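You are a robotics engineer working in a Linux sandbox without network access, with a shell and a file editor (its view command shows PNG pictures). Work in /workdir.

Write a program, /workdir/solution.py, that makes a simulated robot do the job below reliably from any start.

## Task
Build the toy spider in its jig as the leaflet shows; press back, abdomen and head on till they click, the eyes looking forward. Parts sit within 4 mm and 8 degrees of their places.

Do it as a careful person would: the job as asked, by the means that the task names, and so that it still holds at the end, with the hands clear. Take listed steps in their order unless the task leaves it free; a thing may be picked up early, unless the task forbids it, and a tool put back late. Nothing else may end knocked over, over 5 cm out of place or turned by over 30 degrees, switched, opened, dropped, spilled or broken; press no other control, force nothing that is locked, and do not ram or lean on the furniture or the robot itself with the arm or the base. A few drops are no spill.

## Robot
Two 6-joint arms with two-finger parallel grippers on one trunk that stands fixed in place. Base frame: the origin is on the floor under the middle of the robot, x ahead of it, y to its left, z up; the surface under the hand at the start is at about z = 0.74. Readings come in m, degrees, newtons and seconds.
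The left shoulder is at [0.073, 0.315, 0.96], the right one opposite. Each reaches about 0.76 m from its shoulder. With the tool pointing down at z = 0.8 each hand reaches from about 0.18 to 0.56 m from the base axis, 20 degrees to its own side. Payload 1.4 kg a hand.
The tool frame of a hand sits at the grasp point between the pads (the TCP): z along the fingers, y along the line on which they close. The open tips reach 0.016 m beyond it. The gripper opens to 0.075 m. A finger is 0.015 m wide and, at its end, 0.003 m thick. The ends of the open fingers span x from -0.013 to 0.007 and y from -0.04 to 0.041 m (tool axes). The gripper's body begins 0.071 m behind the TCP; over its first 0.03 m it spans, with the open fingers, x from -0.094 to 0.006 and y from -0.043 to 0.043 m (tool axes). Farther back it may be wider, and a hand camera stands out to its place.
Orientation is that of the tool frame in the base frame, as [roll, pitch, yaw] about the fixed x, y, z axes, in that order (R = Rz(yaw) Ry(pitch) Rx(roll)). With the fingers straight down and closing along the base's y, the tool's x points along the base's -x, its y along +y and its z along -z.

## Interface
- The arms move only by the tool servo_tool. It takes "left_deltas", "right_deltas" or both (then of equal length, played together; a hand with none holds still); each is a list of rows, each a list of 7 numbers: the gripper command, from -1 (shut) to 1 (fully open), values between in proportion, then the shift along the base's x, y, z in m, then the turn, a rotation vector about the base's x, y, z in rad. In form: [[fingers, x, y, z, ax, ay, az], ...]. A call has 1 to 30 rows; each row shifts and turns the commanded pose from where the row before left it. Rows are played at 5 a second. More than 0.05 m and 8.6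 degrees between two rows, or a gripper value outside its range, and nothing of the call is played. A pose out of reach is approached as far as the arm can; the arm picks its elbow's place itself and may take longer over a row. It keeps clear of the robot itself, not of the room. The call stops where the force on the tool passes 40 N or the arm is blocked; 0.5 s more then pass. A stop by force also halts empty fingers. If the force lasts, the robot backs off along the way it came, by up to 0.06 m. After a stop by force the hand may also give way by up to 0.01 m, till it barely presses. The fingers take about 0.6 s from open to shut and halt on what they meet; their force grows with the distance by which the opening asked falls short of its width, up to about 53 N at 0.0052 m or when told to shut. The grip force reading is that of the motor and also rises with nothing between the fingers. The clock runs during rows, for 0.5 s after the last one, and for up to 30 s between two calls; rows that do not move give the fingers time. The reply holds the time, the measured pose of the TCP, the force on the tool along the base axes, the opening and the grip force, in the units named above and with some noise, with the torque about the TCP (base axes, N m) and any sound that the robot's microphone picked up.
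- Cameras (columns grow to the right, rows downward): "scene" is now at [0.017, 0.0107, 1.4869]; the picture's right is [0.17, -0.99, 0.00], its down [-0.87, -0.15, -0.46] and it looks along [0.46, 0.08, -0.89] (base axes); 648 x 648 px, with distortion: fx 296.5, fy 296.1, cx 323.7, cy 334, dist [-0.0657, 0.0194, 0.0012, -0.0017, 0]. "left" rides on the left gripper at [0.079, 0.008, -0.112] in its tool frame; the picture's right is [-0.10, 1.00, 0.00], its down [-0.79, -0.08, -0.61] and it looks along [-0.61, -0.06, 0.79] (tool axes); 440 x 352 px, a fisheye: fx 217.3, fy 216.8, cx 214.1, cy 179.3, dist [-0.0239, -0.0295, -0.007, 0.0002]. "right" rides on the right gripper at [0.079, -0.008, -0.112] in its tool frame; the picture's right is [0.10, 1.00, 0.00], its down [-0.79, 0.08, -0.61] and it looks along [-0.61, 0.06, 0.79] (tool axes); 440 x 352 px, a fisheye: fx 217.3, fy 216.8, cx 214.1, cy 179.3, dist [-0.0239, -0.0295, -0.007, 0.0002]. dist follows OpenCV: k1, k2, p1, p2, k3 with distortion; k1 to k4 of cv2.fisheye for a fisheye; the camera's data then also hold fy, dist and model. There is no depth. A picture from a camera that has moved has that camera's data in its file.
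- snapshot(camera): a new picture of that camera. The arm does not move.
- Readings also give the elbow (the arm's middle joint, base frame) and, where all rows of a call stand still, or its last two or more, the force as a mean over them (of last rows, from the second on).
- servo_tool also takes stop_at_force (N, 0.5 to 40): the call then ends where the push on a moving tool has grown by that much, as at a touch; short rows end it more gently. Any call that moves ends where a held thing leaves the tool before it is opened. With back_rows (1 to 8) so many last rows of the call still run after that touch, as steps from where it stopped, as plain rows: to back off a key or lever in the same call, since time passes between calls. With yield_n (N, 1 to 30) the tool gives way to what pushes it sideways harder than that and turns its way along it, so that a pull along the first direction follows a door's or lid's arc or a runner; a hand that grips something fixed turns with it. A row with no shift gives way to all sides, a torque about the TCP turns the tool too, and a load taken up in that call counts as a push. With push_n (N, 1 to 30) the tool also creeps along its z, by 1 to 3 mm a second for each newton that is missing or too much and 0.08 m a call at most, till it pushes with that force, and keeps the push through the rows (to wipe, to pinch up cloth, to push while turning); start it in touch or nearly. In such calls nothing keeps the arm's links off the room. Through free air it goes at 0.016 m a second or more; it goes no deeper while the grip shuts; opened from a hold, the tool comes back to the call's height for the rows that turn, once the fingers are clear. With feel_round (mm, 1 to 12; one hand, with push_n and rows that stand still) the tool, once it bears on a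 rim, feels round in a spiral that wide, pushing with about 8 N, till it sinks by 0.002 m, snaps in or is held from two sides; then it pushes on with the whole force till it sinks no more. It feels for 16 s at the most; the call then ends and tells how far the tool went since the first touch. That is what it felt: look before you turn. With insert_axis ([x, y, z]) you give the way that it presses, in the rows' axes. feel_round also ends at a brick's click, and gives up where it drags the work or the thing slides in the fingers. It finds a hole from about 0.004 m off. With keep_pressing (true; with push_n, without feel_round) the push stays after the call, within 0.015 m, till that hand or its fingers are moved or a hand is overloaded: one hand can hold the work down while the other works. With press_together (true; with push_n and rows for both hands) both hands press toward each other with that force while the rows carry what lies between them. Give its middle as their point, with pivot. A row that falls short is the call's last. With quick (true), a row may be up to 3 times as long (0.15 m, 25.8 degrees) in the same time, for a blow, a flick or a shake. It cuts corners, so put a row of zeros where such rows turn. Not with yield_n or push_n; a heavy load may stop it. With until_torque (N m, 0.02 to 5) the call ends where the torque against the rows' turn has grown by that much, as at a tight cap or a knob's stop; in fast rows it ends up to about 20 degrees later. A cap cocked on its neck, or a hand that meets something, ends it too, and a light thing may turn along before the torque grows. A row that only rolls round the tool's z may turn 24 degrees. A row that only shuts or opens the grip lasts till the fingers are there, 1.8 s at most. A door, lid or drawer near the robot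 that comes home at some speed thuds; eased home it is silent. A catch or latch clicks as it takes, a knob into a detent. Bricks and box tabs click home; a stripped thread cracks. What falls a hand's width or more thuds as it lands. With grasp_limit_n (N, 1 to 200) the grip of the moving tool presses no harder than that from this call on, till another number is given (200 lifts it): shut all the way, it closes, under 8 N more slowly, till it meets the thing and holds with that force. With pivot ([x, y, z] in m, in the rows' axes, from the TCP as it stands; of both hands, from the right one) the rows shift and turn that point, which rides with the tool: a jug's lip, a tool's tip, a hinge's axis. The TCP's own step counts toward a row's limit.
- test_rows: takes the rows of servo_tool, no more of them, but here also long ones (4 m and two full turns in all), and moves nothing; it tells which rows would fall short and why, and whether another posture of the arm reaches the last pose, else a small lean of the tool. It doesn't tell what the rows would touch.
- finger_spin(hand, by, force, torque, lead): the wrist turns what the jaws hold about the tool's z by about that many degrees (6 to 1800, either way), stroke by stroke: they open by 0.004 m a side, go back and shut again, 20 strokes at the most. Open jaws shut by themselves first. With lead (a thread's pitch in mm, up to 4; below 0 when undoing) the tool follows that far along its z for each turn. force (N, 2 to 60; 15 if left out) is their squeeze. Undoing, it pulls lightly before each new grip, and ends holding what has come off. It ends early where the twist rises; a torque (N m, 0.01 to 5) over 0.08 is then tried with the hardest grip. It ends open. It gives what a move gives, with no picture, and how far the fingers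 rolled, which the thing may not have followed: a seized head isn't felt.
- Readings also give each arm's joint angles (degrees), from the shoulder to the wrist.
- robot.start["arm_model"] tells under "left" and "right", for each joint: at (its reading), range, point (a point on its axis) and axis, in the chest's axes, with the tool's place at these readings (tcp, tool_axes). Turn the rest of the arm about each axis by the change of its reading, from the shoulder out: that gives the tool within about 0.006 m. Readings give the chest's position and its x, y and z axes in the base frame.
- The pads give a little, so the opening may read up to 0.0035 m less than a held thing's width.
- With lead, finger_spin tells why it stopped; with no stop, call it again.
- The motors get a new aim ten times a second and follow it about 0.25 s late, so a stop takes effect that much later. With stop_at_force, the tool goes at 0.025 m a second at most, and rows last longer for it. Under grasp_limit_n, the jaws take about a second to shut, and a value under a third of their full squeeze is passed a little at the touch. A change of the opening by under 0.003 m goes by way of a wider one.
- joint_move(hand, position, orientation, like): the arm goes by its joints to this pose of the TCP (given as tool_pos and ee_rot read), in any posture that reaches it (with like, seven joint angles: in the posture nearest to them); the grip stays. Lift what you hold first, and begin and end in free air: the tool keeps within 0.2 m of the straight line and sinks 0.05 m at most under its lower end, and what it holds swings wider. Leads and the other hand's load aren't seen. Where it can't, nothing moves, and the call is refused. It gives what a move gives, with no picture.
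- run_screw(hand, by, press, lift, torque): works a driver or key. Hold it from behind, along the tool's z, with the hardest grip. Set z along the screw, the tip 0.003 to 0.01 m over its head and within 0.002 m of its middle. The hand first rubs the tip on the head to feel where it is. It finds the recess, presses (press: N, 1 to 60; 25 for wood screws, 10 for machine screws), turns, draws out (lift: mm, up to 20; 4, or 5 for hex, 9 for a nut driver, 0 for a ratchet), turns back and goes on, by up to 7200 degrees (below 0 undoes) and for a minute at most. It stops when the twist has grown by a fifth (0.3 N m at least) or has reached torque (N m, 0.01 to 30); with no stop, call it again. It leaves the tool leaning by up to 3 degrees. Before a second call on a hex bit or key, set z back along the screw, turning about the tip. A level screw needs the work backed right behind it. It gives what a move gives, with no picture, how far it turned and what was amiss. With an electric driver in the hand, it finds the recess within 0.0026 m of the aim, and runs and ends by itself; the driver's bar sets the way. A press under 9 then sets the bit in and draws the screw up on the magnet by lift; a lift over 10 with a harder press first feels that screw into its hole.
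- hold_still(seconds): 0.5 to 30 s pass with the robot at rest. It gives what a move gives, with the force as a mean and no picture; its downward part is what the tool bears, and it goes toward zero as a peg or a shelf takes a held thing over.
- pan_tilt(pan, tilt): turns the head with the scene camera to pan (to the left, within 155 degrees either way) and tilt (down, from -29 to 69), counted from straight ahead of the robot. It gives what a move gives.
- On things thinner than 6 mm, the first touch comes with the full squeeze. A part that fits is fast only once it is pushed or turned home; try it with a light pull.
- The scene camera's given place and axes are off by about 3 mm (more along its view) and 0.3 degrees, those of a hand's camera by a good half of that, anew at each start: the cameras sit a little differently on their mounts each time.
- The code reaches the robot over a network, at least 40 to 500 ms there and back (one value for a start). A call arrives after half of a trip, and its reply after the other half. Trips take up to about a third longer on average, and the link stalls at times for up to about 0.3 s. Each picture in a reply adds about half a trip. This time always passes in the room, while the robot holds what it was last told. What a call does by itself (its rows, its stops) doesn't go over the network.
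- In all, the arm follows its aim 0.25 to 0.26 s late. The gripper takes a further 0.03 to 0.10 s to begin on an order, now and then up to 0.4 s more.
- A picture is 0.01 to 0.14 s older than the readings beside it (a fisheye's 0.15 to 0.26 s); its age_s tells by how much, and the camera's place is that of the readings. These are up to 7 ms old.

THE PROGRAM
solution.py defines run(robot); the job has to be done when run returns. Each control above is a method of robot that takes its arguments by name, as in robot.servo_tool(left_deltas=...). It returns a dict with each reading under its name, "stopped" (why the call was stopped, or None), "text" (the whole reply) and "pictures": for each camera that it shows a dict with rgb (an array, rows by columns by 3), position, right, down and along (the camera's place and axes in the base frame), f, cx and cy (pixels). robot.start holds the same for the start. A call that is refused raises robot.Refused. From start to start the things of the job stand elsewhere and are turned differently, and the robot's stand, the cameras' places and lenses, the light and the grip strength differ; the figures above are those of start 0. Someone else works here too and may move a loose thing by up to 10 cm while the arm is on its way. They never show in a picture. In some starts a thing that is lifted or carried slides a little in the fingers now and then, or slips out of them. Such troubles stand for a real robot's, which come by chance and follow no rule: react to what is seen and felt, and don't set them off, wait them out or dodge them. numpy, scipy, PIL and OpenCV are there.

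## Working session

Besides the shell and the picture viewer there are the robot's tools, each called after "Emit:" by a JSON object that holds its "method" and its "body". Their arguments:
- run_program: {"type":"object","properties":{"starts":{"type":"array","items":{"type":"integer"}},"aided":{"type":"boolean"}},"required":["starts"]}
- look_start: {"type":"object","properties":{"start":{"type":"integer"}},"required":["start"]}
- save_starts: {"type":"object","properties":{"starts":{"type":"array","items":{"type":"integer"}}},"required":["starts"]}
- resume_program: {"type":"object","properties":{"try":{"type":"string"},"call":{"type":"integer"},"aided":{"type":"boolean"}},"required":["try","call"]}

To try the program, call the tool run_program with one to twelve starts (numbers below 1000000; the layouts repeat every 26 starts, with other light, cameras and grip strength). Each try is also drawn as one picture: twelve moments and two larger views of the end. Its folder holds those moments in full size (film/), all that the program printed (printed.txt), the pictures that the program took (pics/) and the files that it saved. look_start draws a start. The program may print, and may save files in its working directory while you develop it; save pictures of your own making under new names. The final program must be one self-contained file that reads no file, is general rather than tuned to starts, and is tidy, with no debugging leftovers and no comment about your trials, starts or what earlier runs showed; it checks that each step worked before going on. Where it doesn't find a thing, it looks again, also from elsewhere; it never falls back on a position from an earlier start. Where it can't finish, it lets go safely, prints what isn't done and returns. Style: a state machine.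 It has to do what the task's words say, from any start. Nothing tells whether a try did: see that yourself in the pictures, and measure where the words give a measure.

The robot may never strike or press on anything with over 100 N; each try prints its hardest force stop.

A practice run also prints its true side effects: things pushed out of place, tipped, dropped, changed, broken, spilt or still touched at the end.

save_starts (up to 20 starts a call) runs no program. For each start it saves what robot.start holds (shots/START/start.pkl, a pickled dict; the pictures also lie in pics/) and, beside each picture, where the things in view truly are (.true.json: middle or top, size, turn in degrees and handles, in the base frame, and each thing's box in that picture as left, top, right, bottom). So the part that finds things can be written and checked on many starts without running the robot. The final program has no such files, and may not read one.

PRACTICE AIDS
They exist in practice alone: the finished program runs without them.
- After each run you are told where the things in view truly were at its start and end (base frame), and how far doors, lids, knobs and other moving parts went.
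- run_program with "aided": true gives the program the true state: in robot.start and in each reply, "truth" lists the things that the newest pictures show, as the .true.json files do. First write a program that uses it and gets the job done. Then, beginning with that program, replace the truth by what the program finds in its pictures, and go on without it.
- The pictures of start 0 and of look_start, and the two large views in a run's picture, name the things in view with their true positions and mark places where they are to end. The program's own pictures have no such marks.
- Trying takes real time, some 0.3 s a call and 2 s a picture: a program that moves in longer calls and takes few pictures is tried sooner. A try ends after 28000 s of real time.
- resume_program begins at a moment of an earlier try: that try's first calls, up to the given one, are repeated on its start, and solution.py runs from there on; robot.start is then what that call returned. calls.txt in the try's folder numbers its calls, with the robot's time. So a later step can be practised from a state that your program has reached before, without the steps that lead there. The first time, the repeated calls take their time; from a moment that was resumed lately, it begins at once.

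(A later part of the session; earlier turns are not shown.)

View /workdir/v/a.png

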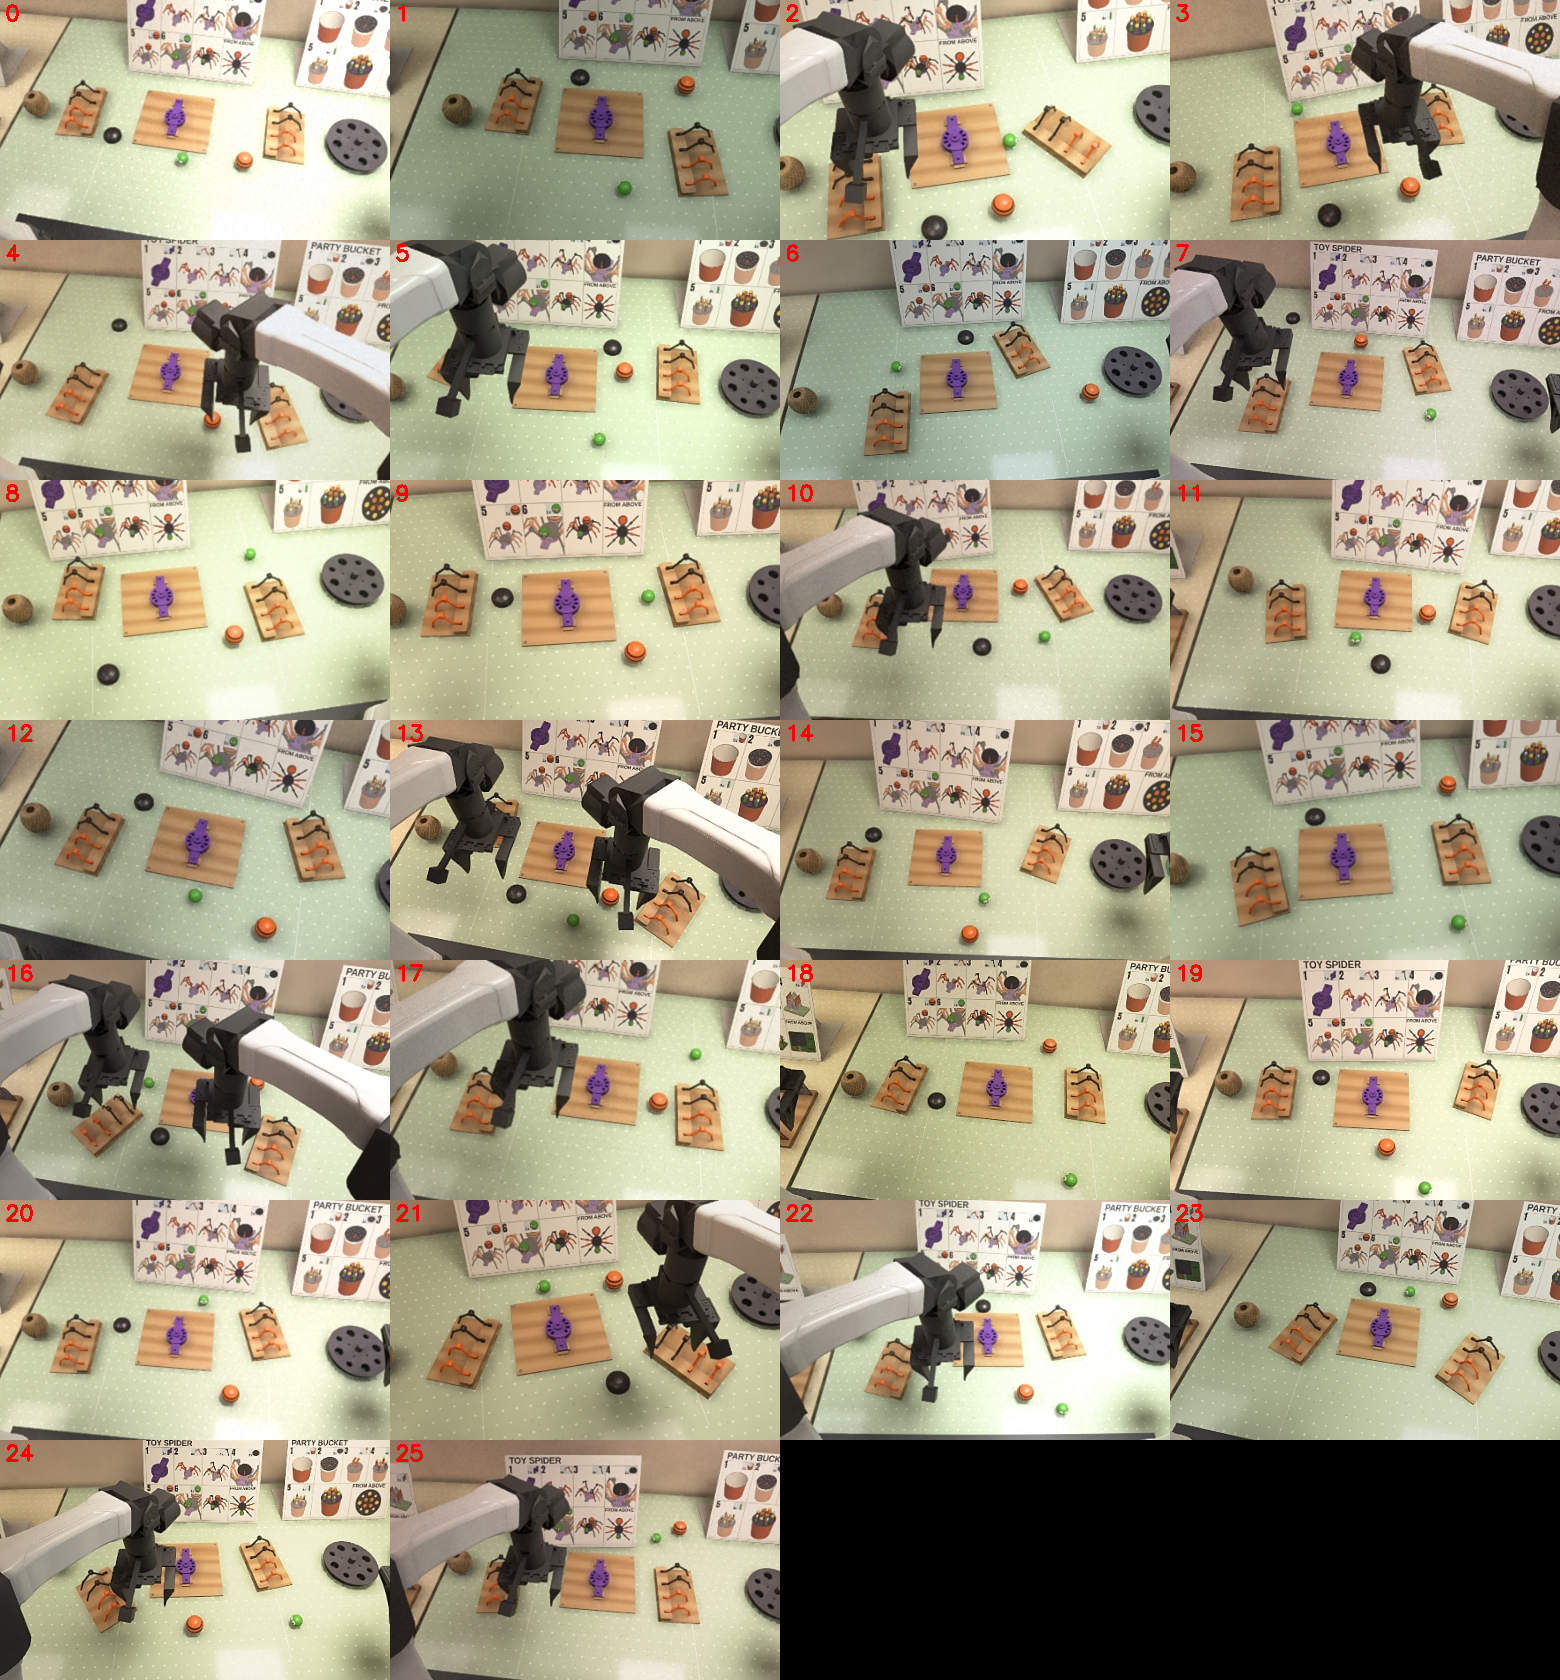

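Emit:
{"method": "look_start", "body": {"start": 2}}

```text
t: 0.0
left_tool_pos: [0.3237, 0.0873, 0.9641]
left_ee_rot: [179.9, 0.4, 179.8]
left_force: [-0.5, 0.6, -0.2]
left_moment: [0.03, 0.0, 0.0]
left_width: 0.075
left_grasp_force: 0.1
left_joint angles: [34.8, 22.4, 0.0, 81.2, 76.1, 90.3, 34.5]
left_elbow: [0.1589, 0.231, 1.204]
right_tool_pos: [0.2345, -0.4946, 0.964]
right_ee_rot: [-179.5, -0.2, 179.7]
right_force: [0.2, -0.2, -0.4]
right_moment: [-0.02, 0.04, 0.01]
right_width: 0.075
right_grasp_force: 0.1
right_joint angles: [-41.5, 4.4, 0.0, 103.7, 71.7, 90.5, -41.2]
right_elbow: [0.0899, -0.3272, 1.2232]
chest position: [0.0001, -0.0, 0.9599]
chest axes: [[1.0, 0.0, 0.0], [0.0, 1.0, 0.0], [0.0, 0.0, 1.0]]
head pan, tilt: [-9.5, 56.5]
pictures: runs/003_start2/pics/000_scene.png, runs/003_start2/pics/000_right.png, runs/003_start2/pics/000_left.png
```

View /workdir/runs/003_start2/pics/000_scene.png

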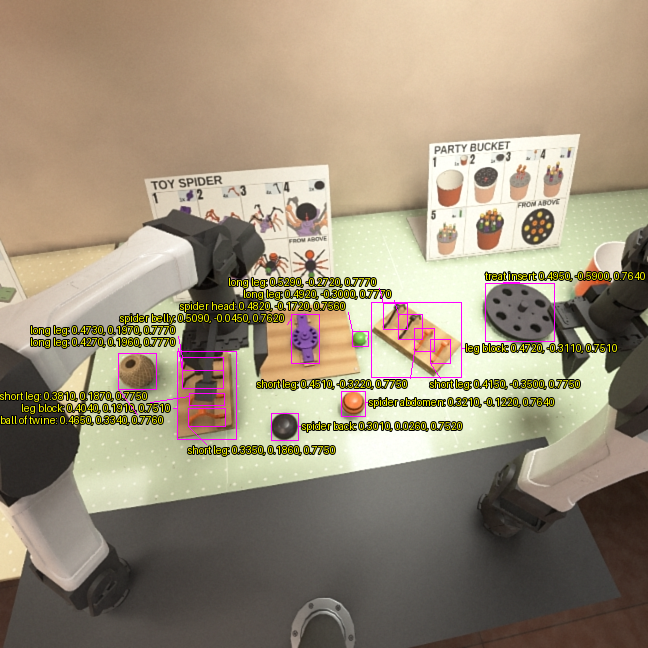

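```bash
cd /workdir; python3 -c "
import pickle, cv2, numpy as np, json
from PIL import Image
ims=[]
for s,c in [(2,'left'),(4,'right'),(16,'left'),(22,'left')]:
    d=pickle.load(open(f'shots/{s}/start.pkl','rb'))
    im=d['pictures'][c]['rgb'].copy()
    ims.append(cv2.resize(im,None,fx=2,fy=2,interpolation=cv2.INTER_CUBIC))
g=np.vstack([np.hstack(ims[i*2:i*2+2]) for i in range(2)])
Image.fromarray(g).save('v/a.png')
from scipy.spatial.transform import Rotation as R
np.set_printoptions(precision=4,suppress=True,linewidth=200)
for s in range(8):
    d=pickle.load(open(f'shots/{s}/start.pkl','rb'))
    for c in ['left','right']:
        p=d['pictures'][c]; Rt=R.from_euler('xyz',d[c+'_ee_rot'],degrees=True).as_matrix()
        print(s,c,Rt.T@(p['position']-d[c+'_tool_pos']),Rt.T@p['right'],Rt.T@p['along'],p['f'],p['fy'],p['cx'],p['cy'],p['dist'])
    p=d['pictures']['scene'];print(p['position'],p['f'],p['cx'],p['cy'],p['dist'],p['rgb'].shape)
"
```

```text
0 left [ 0.0787  0.0074 -0.1123] [-0.0984  0.9952 -0.0013] [-0.609  -0.0592  0.791 ] 217.3 216.8 214.1 179.3 [-0.0239 -0.0295 -0.007   0.0002]
0 right [ 0.0787 -0.0077 -0.1129] [ 0.0977  0.9952 -0.001 ] [-0.6098  0.0607  0.7902] 217.3 216.8 214.1 179.3 [-0.0239 -0.0295 -0.007   0.0002]
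[0.017  0.0107 1.4869] 296.5 323.7 334.0 [-0.0657  0.0194  0.0012 -0.0017  0.    ] (648, 648, 3)
1 left [ 0.0785  0.0077 -0.1124] [-0.099   0.9951 -0.0006] [-0.6098 -0.0601  0.7903] 217.3 216.8 214.1 179.3 [-0.0239 -0.0295 -0.007   0.0002]
1 right [ 0.079  -0.0075 -0.1127] [0.0956 0.9954 0.0004] [-0.6106  0.0583  0.7897] 217.3 216.8 214.1 179.3 [-0.0239 -0.0295 -0.007   0.0002]
[0.02   0.0052 1.489 ] 343.3 323.7 334.0 [-0.0657  0.0194  0.0012 -0.0017  0.    ] (648, 648, 3)
2 left [ 0.0795  0.0081 -0.1126] [-0.0991  0.9951  0.0012] [-0.6098 -0.0617  0.7902] 217.3 216.8 214.1 179.3 [-0.0239 -0.0295 -0.007   0.0002]
2 right [ 0.0793 -0.008  -0.1128] [ 0.0971  0.9953 -0.0001] [-0.6103  0.0596  0.7899] 217.3 216.8 214.1 179.3 [-0.0239 -0.0295 -0.007   0.0002]
[ 0.0236 -0.0116  1.4937] 371.5 323.7 334.0 [-0.0657  0.0194  0.0012 -0.0017  0.    ] (648, 648, 3)
3 left [ 0.0795  0.0072 -0.1126] [-0.0994  0.995  -0.0002] [-0.6086 -0.0607  0.791 ] 217.3 216.8 214.1 179.3 [-0.0239 -0.0295 -0.007   0.0002]
3 right [ 0.0789 -0.0082 -0.113 ] [ 0.0959  0.9954 -0.0003] [-0.6096  0.0588  0.7905] 217.3 216.8 214.1 179.3 [-0.0239 -0.0295 -0.007   0.0002]
[ 0.0262 -0.0145  1.4975] 334.8 323.7 334.0 [-0.0657  0.0194  0.0012 -0.0017  0.    ] (648, 648, 3)
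4 left [ 0.0789  0.0084 -0.1127] [-0.0986  0.9951  0.001 ] [-0.6094 -0.0613  0.7905] 217.3 216.8 214.1 179.3 [-0.0239 -0.0295 -0.007   0.0002]
4 right [ 0.0792 -0.0078 -0.1129] [0.0973 0.9952 0.0003] [-0.6093  0.0594  0.7907] 217.3 216.8 214.1 179.3 [-0.0239 -0.0295 -0.007   0.0002]
[0.0223 0.0093 1.492 ] 287.3 323.7 334.0 [-0.0657  0.0194  0.0012 -0.0017  0.    ] (648, 648, 3)
5 left [ 0.0787  0.0084 -0.1124] [-0.0965  0.9953 -0.0009] [-0.61   -0.0584  0.7903] 217.3 216.8 214.1 179.3 [-0.0239 -0.0295 -0.007   0.0002]
5 right [ 0.0794 -0.0076 -0.1128] [ 0.0985  0.9951 -0.0013] [-0.6096  0.0613  0.7905] 217.3 216.8 214.1 179.3 [-0.0239 -0.0295 -0.007   0.0002]
[0.0209 0.0037 1.4899] 315.1 323.7 334.0 [-0.0657  0.0194  0.0012 -0.0017  0.    ] (648, 648, 3)
6 left [ 0.0787  0.0084 -0.1125] [-0.0969  0.9952  0.001 ] [-0.6073 -0.0599  0.7922] 217.3 216.8 214.1 179.3 [-0.0239 -0.0295 -0.007   0.0002]
6 right [ 0.0792 -0.0074 -0.1127] [ 0.0979  0.9952 -0.0008] [-0.6075  0.0604  0.7919] 217.3 216.8 214.1 179.3 [-0.0239 -0.0295 -0.007   0.0002]
[ 0.0201 -0.0048  1.4892] 288.9 323.7 334.0 [-0.0657  0.0194  0.0012 -0.0017  0.    ] (648, 648, 3)
7 left [ 0.078   0.0075 -0.1128] [-0.0971  0.9953 -0.001 ] [-0.6087 -0.0585  0.7912] 217.3 216.8 214.1 179.3 [-0.0239 -0.0295 -0.007   0.0002]
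7 right [ 0.0791 -0.0072 -0.1131] [ 0.0973  0.9953 -0.0004] [-0.6093  0.0598  0.7907] 217.3 216.8 214.1 179.3 [-0.0239 -0.0295 -0.007   0.0002]
[0.0249 0.0064 1.4945] 274.0 323.7 334.0 [-0.0657  0.0194  0.0012 -0.0017  0.    ] (648, 648, 3)
```

View /workdir/v/a.png

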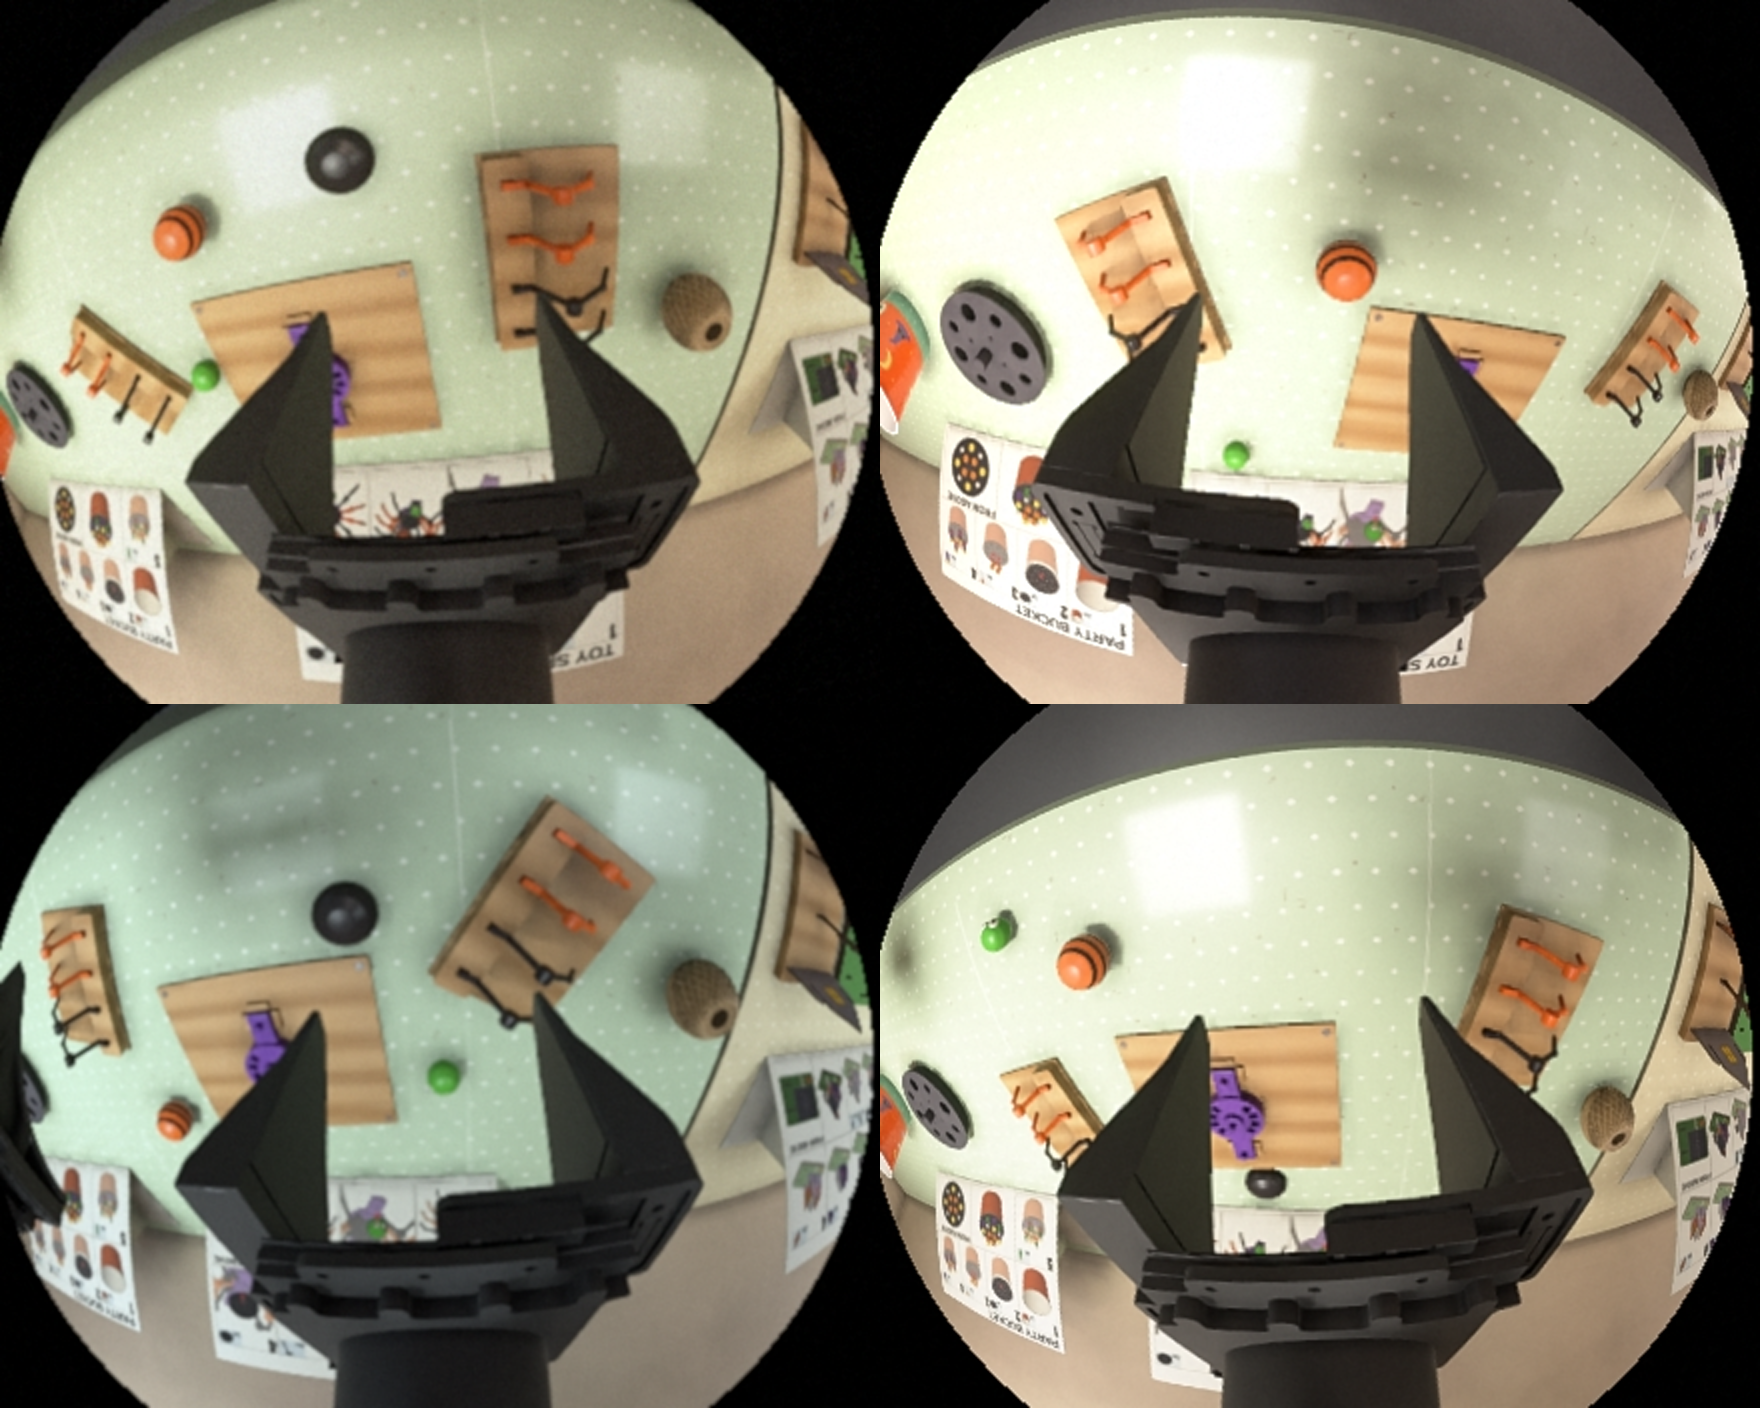

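```bash
mkdir -p /workdir/src; cd /workdir; cat > src/k0.py <<'EOF'
import numpy as np, cv2, pickle, time
from scipy.spatial.transform import Rotation as Rot
np.set_printoptions(precision=4,suppress=True,linewidth=200)
def rv(v): return cv2.Rodrigues(np.asarray(v,float))[0]
def vr(R): return Rot.from_matrix(R).as_rotvec()
def pose(R,p):
    T=np.eye(4);T[:3,:3]=R;T[:3,3]=p;return T
def inv(T):
    return pose(T[:3,:3].T,-T[:3,:3].T@T[:3,3])
def unit(v):
    v=np.asarray(v,float);return v/np.linalg.norm(v)
def tool_pose(r,h):
    return pose(Rot.from_euler('xyz',r[h+'_ee_rot'],degrees=True).as_matrix(),r[h+'_tool_pos'])
IDX=[0,1,3,4,5,6]
class Kin:
    def __init__(s,start,h):
        m=start['arm_model'][h]
        A=np.array(start['chest axes']).T; c=np.array(start['chest position'])
        s.q0=np.radians(np.array(m['at'])[IDX]); s.lim=np.radians(np.array(m['range'])[IDX])
        s.pt=np.array(m['point'])[IDX]@A.T+c; s.ax=np.array(m['axis'])[IDX]@A.T
        s.ax/=np.linalg.norm(s.ax,axis=1)[:,None]
        s.T0=pose(Rot.from_matrix(A@np.array(m['tool_axes']).T).as_matrix(),A@m['tcp']+c)
    def fk(s,q,jac=False):
        R=np.eye(3);p=np.zeros(3);axs=[];pts=[]
        for i in range(6):
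            axs.append(R@s.ax[i]);pts.append(R@s.pt[i]+p)
            Ri=rv(s.ax[i]*(q[i]-s.q0[i]))
            p=p+R@(s.pt[i]-Ri@s.pt[i]);R=R@Ri
        T=pose(R,p)@s.T0
        if not jac: return T
        axs=np.array(axs);pts=np.array(pts)
        return T,np.vstack([np.cross(axs,T[:3,3]-pts).T,axs.T]),pts
    def ik(s,T,q=None):
        q=s.q0.copy() if q is None else q.copy()
        for it in range(60):
            F,J,_=s.fk(q,True)
            e=np.r_[T[:3,3]-F[:3,3],vr(T[:3,:3]@F[:3,:3].T)]
            if np.abs(e).max()<1e-5: return q
            d=np.linalg.solve(J.T@J+1e-4*np.eye(6),J.T@e)
            d*=min(1,0.4/np.abs(d).max())
            q=np.clip(q+d,s.lim[:,0],s.lim[:,1])
        return None
def orient(xaz,lean_az=0,lean=0):
    """tool x points to azimuth xaz (deg) with fingers down; then wrist leans toward lean_az by lean deg"""
    a=np.radians(xaz);x=np.array([np.cos(a),np.sin(a),0]);z=np.array([0,0,-1.]);R=np.c_[x,np.cross(z,x),z]
    b=np.radians(lean_az)
    return rv(np.radians(lean)*np.array([-np.sin(b),np.cos(b),0]))@R
class Ex:
    def __init__(s,robot):
        s.robot=robot;s.r=robot.start;s.log=[('start',robot.start)]
        s.kin={h:Kin(robot.start,h) for h in('left','right')}
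        s.cmd={h:tool_pose(s.r,h) for h in s.kin}; s.g={h:1. for h in s.kin}
    def call(s,name,**k):
        s.r=getattr(s.robot,name)(**k); s.log.append((name,s.r,k,dict(s.cmd))); return s.r
    def move(s,h,T,step=0.035,ang=7,pad=0,rel='cmd',**k):
        C=s.cmd[h] if rel=='cmd' else tool_pose(s.r,h)
        d=T[:3,3]-C[:3,3];w=vr(T[:3,:3]@C[:3,:3].T)
        n=int(max(1,np.ceil(np.linalg.norm(d)/step),np.ceil(np.degrees(np.linalg.norm(w))/ang)))
        rows=[[s.g[h],*(d/n),*(w/n)]]*n+[[s.g[h],0,0,0,0,0,0]]*pad
        s.cmd[h]=T
        for i in range(0,len(rows),30):
            r=s.call('servo_tool',**{h+'_deltas':[list(map(float,x)) for x in rows[i:i+30]]},**k)
        M=tool_pose(r,h)
        print(h,'t',r['t'],'err mm',np.round((M[:3,3]-T[:3,3])*1000,1),'deg',np.round(np.degrees(vr(M[:3,:3]@T[:3,:3].T)),1),'F',r[h+'_force'],r['stopped'],r[h+'_joint angles'],r[h+'_width'])
        return r
    def snap(s,c):
        return s.call('snapshot',camera=c)
    def save(s): pickle.dump(s.log,open('log.pkl','wb'))
EOF
cat > src/e1.py <<'EOF'
def run(robot):
    e=Ex(robot)
    try:
        h='left'
        B=np.array([0.509,0.105,0.77])
        r=e.move(h,pose(orient(150,150,15),B+[-0.02,0.02,0.14]),pad=2); print(r['text'],r.keys(), r['pictures'].keys())
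        r=e.snap(h); print(r['text'])
        e.move(h,pose(orient(150,150,15),B+[0.02,-0.01,0.07]),pad=2); e.snap(h)
        e.move(h,pose(orient(100,150,15),B+[0.0,-0.045,0.03]),pad=2); e.snap(h)
        e.move(h,pose(orient(100,150,15),B+[0.0,-0.055,0.01]),pad=2); e.snap(h); e.snap('scene')
        e.move(h,pose(orient(150,150,15),B+[-0.02,0.02,0.12]),pad=2)
        e.move(h,pose(orient(150,150,30),B+[-0.05,0.04,0.03]),pad=2); e.snap(h)
        e.move(h,pose(orient(150,150,30),B+[-0.05,0.04,0.14]),pad=2)
        # leaflet
        e.move(h,pose(orient(170,170,50),[0.70,0.19,0.93]),pad=2); e.snap(h)
        e.move(h,pose(orient(170,170,50),[0.70,0.19,0.85]),pad=2); e.snap(h)
        e.move(h,pose(orient(170,160,55),[0.70,0.04,0.85]),pad=2); e.snap(h)
        e.move(h,pose(orient(170,160,55),[0.70,0.04,0.95]),pad=2); e.snap(h)
        e.move(h,pose(orient(180,180,0),[0.36,0.344,0.92]),pad=2); e.snap(h)
        e.move(h,pose(orient(180,180,0),[0.36,0.344,0.85]),pad=2); e.snap(h)
        e.move(h,pose(orient(180,180,25),[0.28,0.344,0.85]),pad=2)
        e.move(h,pose(orient(180,180,25),[0.28,0.344,0.80]),pad=2); e.snap(h)
        e.move(h,pose(orient(180,180,25),[0.28,0.344,0.87]),pad=2)
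        e.move(h,pose(orient(91,180,0),[0.364,0.35,0.87]),pad=2); e.snap(h)
        e.move(h,pose(orient(91,180,0),[0.364,0.35,0.84]),pad=2); e.snap(h)
        e.move(h,pose(orient(180,180,0),[0.3,0.45,0.95]),pad=2)
        h='right'
        e.move(h,pose(orient(200,180,0),[0.41,-0.15,0.82]),pad=2); e.snap(h)
        e.move(h,pose(orient(200,200,25),[0.40,-0.155,0.785]),pad=2); e.snap(h)
        e.move(h,pose(orient(200,200,0),[0.40,-0.155,0.9]),pad=2)
        e.move(h,pose(orient(200,200,0),[0.30,-0.4,0.95]),pad=2); r=e.snap('scene')
        for t in r['truth']: print(t)
    finally:
        e.save()
EOF
cat src/k0.py src/e1.py > solution.py; python3 -c "
import json
for x in json.load(open('shots/7/pics/000_scene.true.json'))['things']: print(x['name'],x['centre'])"
```

```text
short leg [0.318, 0.344, 0.775]
short leg [0.364, 0.345, 0.775]
long leg [0.41, 0.354, 0.777]
long leg [0.456, 0.355, 0.777]
short leg [0.502, -0.162, 0.775]
short leg [0.547, -0.15, 0.775]
long leg [0.593, -0.146, 0.777]
long leg [0.638, -0.134, 0.777]
spider back [0.763, 0.356, 0.752]
spider abdomen [0.655, 0.08, 0.764]
spider head [0.399, -0.157, 0.756]
leg block [0.387, 0.35, 0.751]
treat insert [0.495, -0.44, 0.764]
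spider belly [0.509, 0.105, 0.762]
party bucket [0.495, -0.675, 0.812]
ball of twine [0.516, 0.489, 0.776]
```

Emit:
{"method": "run_program", "body": {"starts": [7], "aided": true}}

```text
start 7: the program ran to its end; ended at 59 s after 41 calls; force stops 0; side effects: none; picture: runs/004_start7/film.png
truly, at the start (base frame, m): short leg middle [0.318, 0.344, 0.775], turned 91.0 degrees; short leg middle [0.364, 0.345, 0.775], turned 91.0 degrees; long leg middle [0.41, 0.354, 0.777], turned 91.0 degrees; long leg middle [0.456, 0.355, 0.777], turned 91.0 degrees; short leg middle [0.502, -0.162, 0.775], turned -75.0 degrees; short leg middle [0.547, -0.15, 0.775], turned -75.0 degrees; long leg middle [0.593, -0.146, 0.777], turned -75.0 degrees; long leg middle [0.638, -0.134, 0.777], turned -75.0 degrees; spider back middle [0.763, 0.356, 0.752], turned 102.0 degrees; spider abdomen middle [0.655, 0.08, 0.764], turned 87.0 degrees; spider head middle [0.399, -0.157, 0.756], turned -149.0 degrees; leg block middle [0.387, 0.35, 0.751], turned -89.0 degrees; treat insert middle [0.495, -0.44, 0.764], turned -80.0 degrees; spider belly middle [0.509, 0.105, 0.762], turned -90.0 degrees; party bucket middle [0.495, -0.675, 0.812], turned 180.0 degrees; ball of twine middle [0.516, 0.489, 0.776], turned -57.0 degrees
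truly, at the end (base frame, m): short leg middle [0.318, 0.344, 0.775], turned 91.0 degrees; short leg middle [0.364, 0.345, 0.775], turned 91.0 degrees; long leg middle [0.41, 0.354, 0.777], turned 91.0 degrees; long leg middle [0.456, 0.355, 0.777], turned 91.0 degrees; short leg middle [0.502, -0.162, 0.775], turned -75.0 degrees; short leg middle [0.547, -0.15, 0.775], turned -75.0 degrees; long leg middle [0.593, -0.146, 0.777], turned -75.0 degrees; long leg middle [0.638, -0.134, 0.777], turned -75.0 degrees; spider back middle [0.763, 0.356, 0.752], turned 102.0 degrees; spider abdomen middle [0.655, 0.08, 0.764], turned 87.0 degrees; spider head middle [0.399, -0.157, 0.756], turned -149.0 degrees; leg block middle [0.387, 0.35, 0.751], turned -89.0 degrees; treat insert middle [0.495, -0.44, 0.764], turned -80.0 degrees; ball of twine middle [0.516, 0.489, 0.776], turned -57.0 degrees; bare tree middle [0.335, 0.72, 0.796], turned -90.0 degrees; house side middle [0.26, 0.72, 0.779], turned -90.0 degrees
t 55.8 err mm [-0.6 -1.1 -1.9] deg [-0.1 -0.3 -0.1] F [-4.3, -1.5, -0.5] None [22.8, 32.8, 0.0, 80.8, 66.1, 90.2, 2.9] 0.075
right t 58.5 err mm [-0.7 -2.6 -0.1] deg [-0.5 -0.1 -0.4] F [3.1, -1.5, 0.1] None [-17.1, 5.0, 0.0, 106.3, 68.4, 90.4, -36.7] 0.075
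{'name': 'short leg', 'centre': [0.318, 0.344, 0.775], 'size': [0.08, 0.012, 0.06], 'yaw': 91.0, 'tilt': 0, 'foot_top_z': [0.745, 0.806]}
{'name': 'short leg', 'centre': [0.364, 0.345, 0.775], 'size': [0.08, 0.012, 0.06], 'yaw': 91.0, 'tilt': 0, 'foot_top_z': [0.745, 0.806]}
{'name': 'long leg', 'centre': [0.41, 0.354, 0.777], 'size': [0.096, 0.012, 0.064], 'yaw': 91.0, 'tilt': 0, 'foot_top_z': [0.745, 0.81]}
{'name': 'long leg', 'centre': [0.456, 0.355, 0.777], 'size': [0.096, 0.012, 0.064], 'yaw': 91.0, 'tilt': 0, 'foot_top_z': [0.745, 0.81]}
{'name': 'short leg', 'centre': [0.502, -0.162, 0.775], 'size': [0.08, 0.012, 0.06], 'yaw': -75.0, 'tilt': 0, 'foot_top_z': [0.745, 0.806]}
{'name': 'short leg', 'centre': [0.547, -0.15, 0.775], 'size': [0.08, 0.012, 0.06], 'yaw': -75.0, 'tilt': 0, 'foot_top_z': [0.745, 0.806]}
{'name': 'long leg', 'centre': [0.593, -0.146, 0.777], 'size': [0.096, 0.012, 0.064], 'yaw': -75.0, 'tilt': 0, 'foot_top_z': [0.745, 0.81]}
{'name': 'long leg', 'centre': [0.638, -0.134, 0.777], 'size': [0.096, 0.012, 0.064], 'yaw': -75.0, 'tilt': 0, 'foot_top_z': [0.745, 0.81]}
{'name': 'spider back', 'centre': [0.763, 0.356, 0.752], 'size': [0.056, 0.056, 0.024], 'yaw': 102.0, 'tilt': 0, 'foot_top_z': [0.74, 0.764]}
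{'name': 'spider abdomen', 'centre': [0.655, 0.08, 0.764], 'size': [0.05, 0.05, 0.048], 'yaw': 87.0, 'tilt': 0, 'foot_top_z': [0.74, 0.788]}
{'name': 'spider head', 'centre': [0.399, -0.157, 0.756], 'size': [0.034, 0.034, 0.033], 'yaw': -149.0, 'tilt': 0, 'foot_top_z': [0.74, 0.773]}
{'name': 'leg block', 'centre': [0.387, 0.35, 0.751], 'size': [0.12, 0.184, 0.022], 'yaw': -89.0, 'tilt': 0, 'foot_top_z': [0.74, 0.762]}
{'name': 'treat insert', 'centre': [0.495, -0.44, 0.764], 'size': [0.178, 0.178, 0.049], 'yaw': -80.0, 'tilt': 0, 'foot_top_z': [0.74, 0.789]}
{'name': 'ball of twine', 'centre': [0.516, 0.489, 0.776], 'size': [0.074, 0.074, 0.072], 'yaw': -57.0, 'tilt': 0, 'foot_top_z': [0.74, 0.812]}
{'name': 'bare tree', 'centre': [0.335, 0.72, 0.796], 'size': [0.052, 0.004, 0.104], 'yaw': -90.0, 'tilt': 0, 'foot_top_z': [0.744, 0.848]}
{'name': 'window gable', 'centre': [0.41, 0.72, 0.811], 'size': [0.11, 0.004, 0.134], 'yaw': -90.0, 'tilt': 0, 'foot_top_z': [0.744, 0.878]}
```

```bash
cd /workdir; ls runs/004_start7 runs/004_start7/*/; grep -v "^{'name" runs/004_start7/printed.txt | cut -c1-220; cat runs/004_start7/calls.txt | cut -c1-150| head -8
cat > tl.py <<'EOF'
import pickle, cv2, numpy as np, glob, sys
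from PIL import Image
def load(n):
    d=glob.glob(f'/workdir/runs/{int(n):03d}_*')[0]
    f=glob.glob(d+'/**/log.pkl',recursive=True)[0]
    return pickle.load(open(f,'rb'))
def pics(log):
    out=[]
    for e in log:
        if e[0]=='snapshot':
            for c,p in e[1]['pictures'].items(): out.append((c,p,e[1]))
    return out
def grid(ims,cols,path='/workdir/v/a.png',label=True):
    h=max(i.shape[0] for i in ims);w=max(i.shape[1] for i in ims)
    rows=(len(ims)+cols-1)//cols
    g=np.zeros((rows*h,cols*w,3),np.uint8)
    for k,i in enumerate(ims):
        if i.ndim==2: i=np.dstack([i]*3)
        i=np.ascontiguousarray(np.clip(i,0,255).astype(np.uint8))
        if label: cv2.putText(i,str(k) if label is True else str(label[k]),(3,16),0,0.55,(255,0,0),2)
        g[k//cols*h:k//cols*h+i.shape[0],k%cols*w:k%cols*w+i.shape[1]]=i
    Image.fromarray(g).save(path)
def zoom(i,f): return cv2.resize(i,None,fx=f,fy=f,interpolation=cv2.INTER_CUBIC)
EOF
python3 -c "
from tl import *
P=pics(load(4))
grid([p['rgb'] for c,p,r in P if c!='scene'],4)
"
```

```text
runs/004_start7:
calls.txt
film
film.png
log.pkl
pics
printed.txt
solution.py

runs/004_start7/film/:
00_0s.png
01_8s.png
02_10s.png
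03_17s.png
04_22s.png
05_31s.png
06_42s.png
07_48s.png
08_53s.png
09_59s.png
10_59s.png
11_59s.png

runs/004_start7/pics/:
000_left.json
000_left.png
000_right.json
000_right.png
000_scene.json
000_scene.png
002_left.json
002_left.png
004_left.json
004_left.png
007_left.json
007_left.png
009_left.json
009_left.png
010_scene.json
010_scene.png
013_left.json
013_left.png
017_left.json
017_left.png
019_left.json
019_left.png
022_left.json
022_left.png
024_left.json
024_left.png
027_left.json
027_left.png
029_left.json
029_left.png
033_left.json
033_left.png
037_left.json
037_left.png
039_left.json
039_left.png
043_right.json
043_right.png
046_right.json
046_right.png
050_scene.json
050_scene.png
left t 2.5 err mm [-1.8 -1.9  1. ] deg [ 0.  -0.   0.3] F [0.7, -0.1, 1.0] None [22.5, 40.3, 0.0, 64.9, 59.9, 88.1, -7.0] 0.075
t: 2.5
left_tool_pos: [0.4872, 0.1231, 0.911]
left_ee_rot: [180.0, 15.0, 150.3]
left_force: [0.7, -0.1, 1.0]
left_mean force: [-1.04, 0.57, -0.16]
left_moment: [0.03, 0.02, 0.05]
left_width: 0.075
left_grasp_force: 0.1
left_joint angles: [22.5, 40.3, 0.0, 64.9, 59.9, 88.1, -7.0]
left_elbow: [0.236, 0.227, 1.1612]
right_tool_pos: [0.2877, -0.419, 0.9621]
right_ee_rot: [-179.6, -0.2, 179.7]
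right_force: [-0.2, 0.0, -0.6]
right_mean force: [0.1, 0.08, -0.1]
right_moment: [-0.01, 0.02, 0.01]
right_width: 0.075
right_grasp_force: 0.0
right_joint angles: [-23.5, 5.5, 0.0, 103.0, 71.5, 90.4, -23.2]
right_elbow: [0.102, -0.3179, 1.2231]
left joints allow a turn about the tool's z of: [110.0, -130.0]
chest position: [-0.0001, 0.0001, 0.9599]
chest axes: [[1.0, 0.0, 0.0], [0.0, 1.0, 0.0], [0.0, 0.0, 1.0]]
head pan, tilt: [5.2, 55.9] dict_keys(['stopped', 'text', 't', 'left_tool_pos', 'left_ee_rot', 'left_force', 'left_mean force', 'left_moment', 'left_width', 'left_grasp_force', 'left_joint angles', 'left_elbow', 'right_t
taken
left t 4.6 err mm [-2.8 -2.2  2.1] deg [ 0.   0.2 -0.4] F [-6.2, 3.1, -0.2] None [23.9, 56.4, 0.0, 51.9, 56.9, 88.3, -6.2] 0.075
left t 7.7 err mm [-2.   0.8 -0.6] deg [0.  0.3 0.1] F [4.8, -2.3, -0.3] None [32.0, 53.8, 0.0, 67.6, 43.8, 90.4, -47.9] 0.075
left t 9.5 err mm [-0.8  0.2  3.2] deg [ 0.1  0.1 -0.4] F [-4.5, 4.3, 0.3] None [33.0, 56.7, 0.0, 66.1, 42.3, 90.6, -47.6] 0.075
left t 13.1 err mm [ 0.6 -1.9 -1.3] deg [ 0.3 -0.4 -0.3] F [3.5, -1.0, -1.6] None [22.5, 41.0, 0.0, 68.9, 54.9, 88.4, -7.6] 0.075
left t 14.8 err mm [-1.7  1.3 -1.3] deg [0.1 0.3 0.3] F [3.7, -1.4, -1.1] None [20.2, 29.8, 0.0, 113.3, 7.5, 85.3, -8.3] 0.075
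left t 17.2 err mm [-0.5  0.8 -0.6] deg [0.1 0.  0.2] F [-0.7, 0.3, -1.6] None [20.1, 18.6, 0.0, 101.3, 30.5, 85.2, -8.4] 0.075
left t 19.9 err mm [-0.3 -1.   1.8] deg [ 0.1 -0.3 -0.4] F [-0.1, -0.5, 1.3] None [9.8, 56.7, 0.0, 43.9, 29.1, 89.7, -0.5] 0.075
left t 22.1 err mm [-1.1 -1.   3.1] deg [ 0.2 -0.1 -0.3] F [0.4, -0.5, 1.6] None [9.8, 59.0, 0.0, 57.4, 13.5, 89.8, -0.4] 0.075
left t 24.7 err mm [-2.8  1.5 -0.1] deg [ 0.3 -0.  -0.3] F [-4.0, 2.0, 0.8] None [21.7, 68.5, 0.0, 42.8, 13.7, 91.3, 10.6] 0.075
left t 26.4 err mm [ -5.1   0.7 -32.8] deg [ 0.8  1.2 -0.3] F [3.4, -0.2, -2.5] None [21.9, 73.4, 0.0, 16.7, 36.4, 91.5, 10.7] 0.075
left t 30.8 err mm [ -0.2  -3.8 -20.7] deg [-0.2 -0.2 -0. ] F [3.5, 0.7, 0.0] None [-6.8, 18.4, 0.0, 101.6, 59.8, 89.7, -6.8] 0.075
left t 33.0 err mm [ -2.8  -1.8 -20.1] deg [-0.2 -0.2 -0.1] F [-1.1, -0.4, 1.7] None [-7.1, 24.0, 0.0, 111.0, 44.8, 89.8, -7.2] 0.075
left t 35.2 err mm [ -1.5  -0.5 -21.4] deg [-0.   0.2  0.2] F [3.1, -1.2, 0.4] None [-12.9, -12.7, 0.0, 153.5, 14.9, 84.7, -11.6] 0.075
left t 36.4 err mm [-1.6 -0.5  3.2] deg [-0.   0.1  0.2] F [0.1, -1.1, 1.6] None [-13.0, -6.9, 0.0, 156.9, 5.7, 84.6, -11.7] 0.075
left t 38.2 err mm [-2.   0.2  3.2] deg [-0.   0.   0.1] F [0.4, -0.7, -2.4] None [-13.3, -20.1, 0.0, 146.7, 29.0, 84.5, -12.0] 0.075
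left t 42.2 err mm [-3.5 -0.1  1.4] deg [-0.6 -0.   0.2] F [-2.7, 0.6, 0.4] None [-1.5, 11.5, 0.0, 117.2, 51.2, 89.4, -90.2] 0.075
left t 43.9 err mm [-3.5 -0.5  1.8] deg [-0.6  0.1  0.2] F [-0.5, 0.5, 0.4] None [-1.4, 14.8, 0.0, 120.6, 44.7, 89.4, -90.2] 0.075
left t 48.0 err mm [-2.5 -1.2  1.6] deg [ 0.2 -0.2 -0.5] F [-3.8, -1.9, -2.1] None [-27.8, 10.1, 0.0, 100.0, 69.6, 90.0, -28.3] 0.075
right t 51.1 err mm [ 0.4 -2.   0. ] deg [ 0.2 -0.   0. ] F [-3.1, -1.3, 0.1] None [22.5, 40.7, 0.0, 86.3, 52.9, 89.8, 2.5] 0.075
right t 53.5 err mm [-1.2  0.3 -1.4] deg [0.  0.4 0.2] F [3.6, 1.0, -1.1] None [23.4, 24.8, 0.0, 124.2, 6.4, 91.2, 3.0] 0.075
right t 55.8 err mm [-0.6 -1.1 -1.9] deg [-0.1 -0.3 -0.1] F [-4.3, -1.5, -0.5] None [22.8, 32.8, 0.0, 80.8, 66.1, 90.2, 2.9] 0.075
right t 58.5 err mm [-0.7 -2.6 -0.1] deg [-0.5 -0.1 -0.4] F [3.1, -1.5, 0.1] None [-17.1, 5.0, 0.0, 106.3, 68.4, 90.4, -36.7] 0.075
1 2.5 s servo_tool
2 2.7 s snapshot
3 4.6 s servo_tool
4 4.9 s snapshot
5 7.7 s servo_tool
6 8.0 s snapshot
7 9.5 s servo_tool
8 9.8 s snapshot
```

View /workdir/v/a.png

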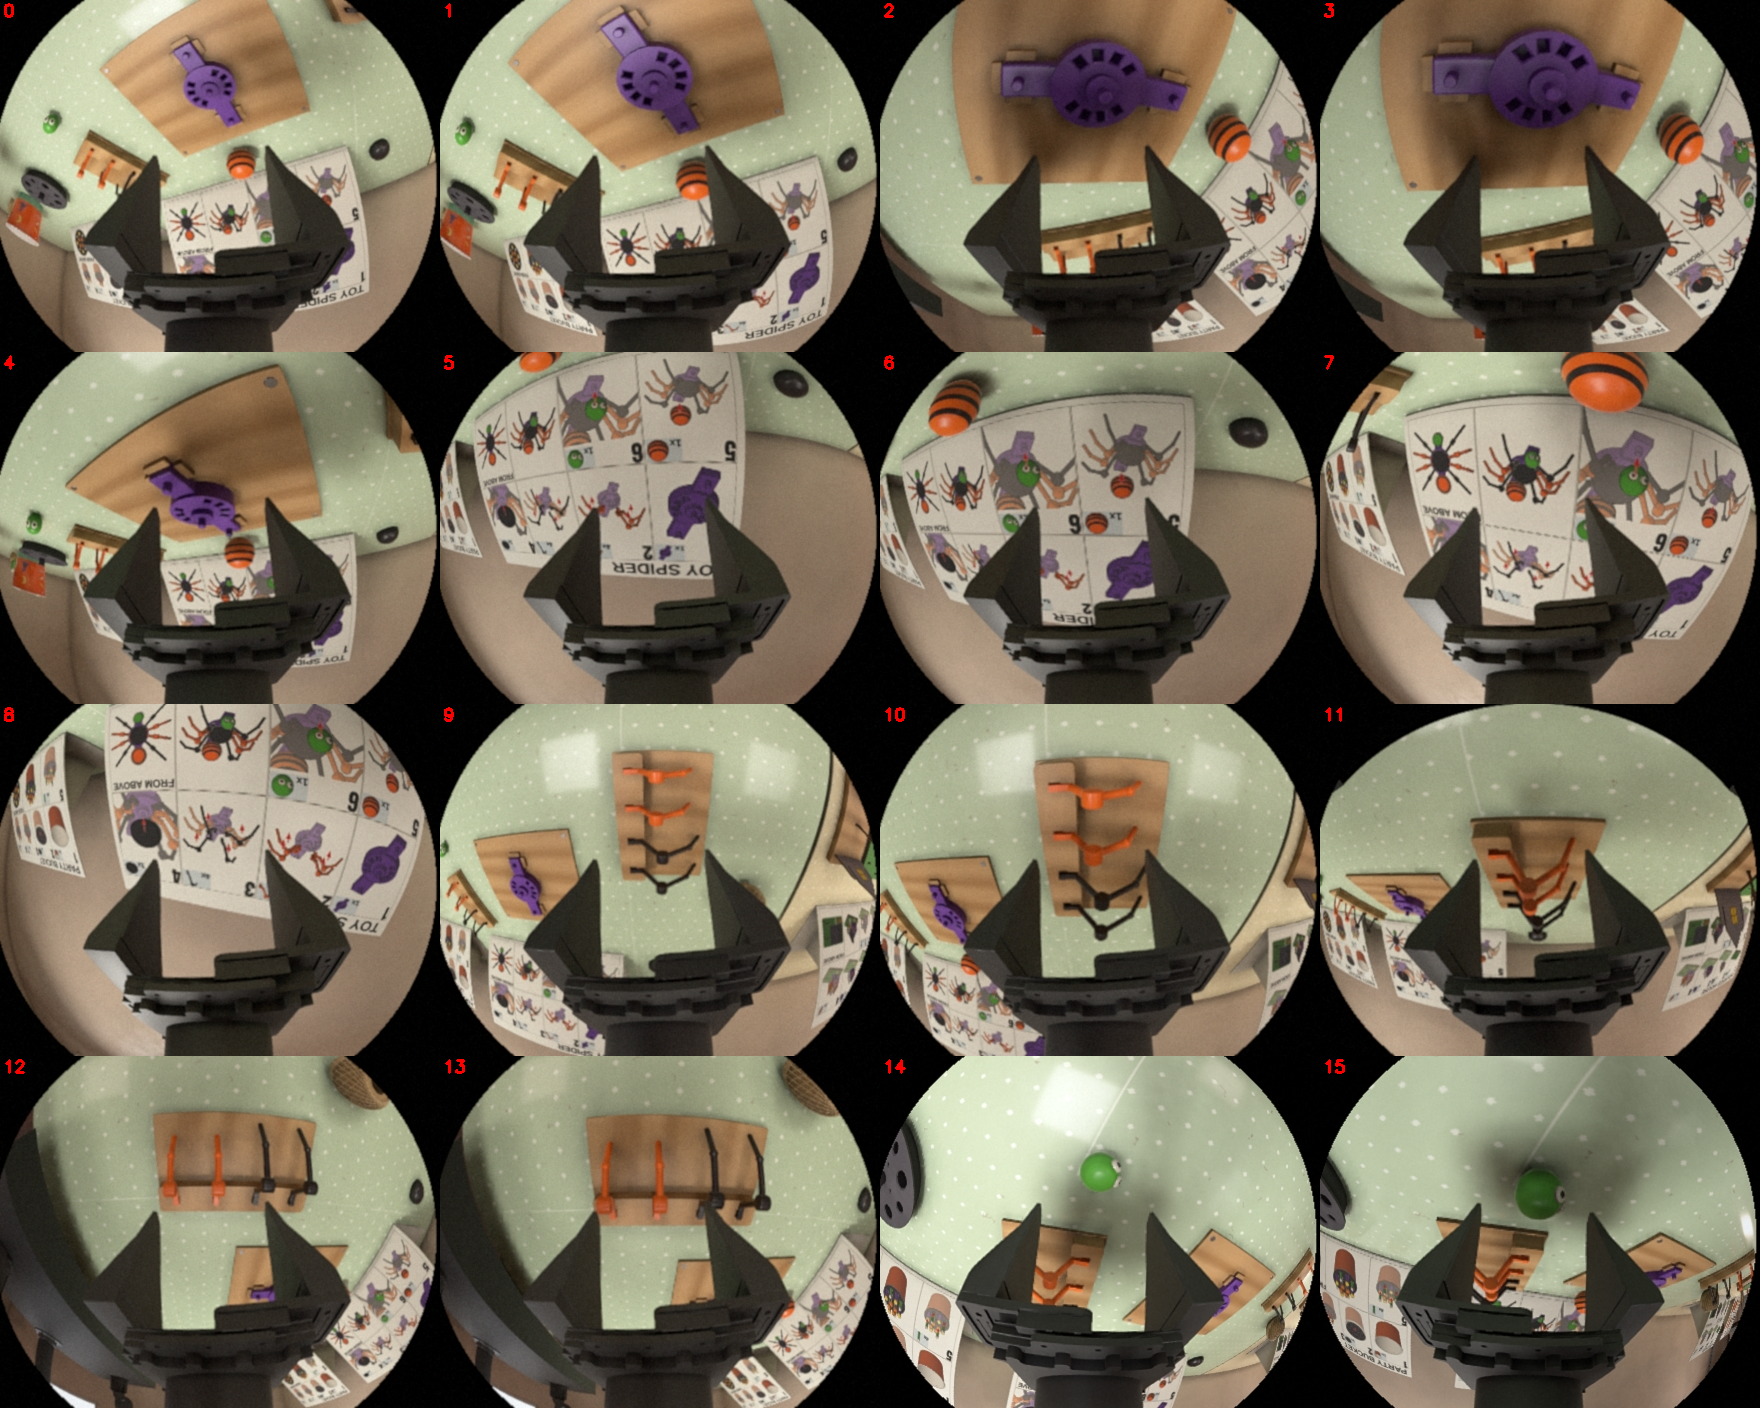

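```bash
cd /workdir; python3 -c "
from tl import *
P=[p['rgb'] for c,p,r in pics(load(4)) if c!='scene']
def g(i): return (255*(i/255.)**0.6).astype(np.uint8)
grid([zoom(g(P[3][20:145,90:330]),4),zoom(g(P[4][85:210,80:320][::-1,::-1]),4),zoom(g(P[11][105:230,100:340][::-1,::-1]),4),zoom(g(P[10][50:175,100:340][::-1,::-1]),4),zoom(g(P[13][50:175,120:360]),4),zoom(g(P[8][65:190,110:350][::-1,::-1]),4)],2)
"
```

```text
(no output)
```

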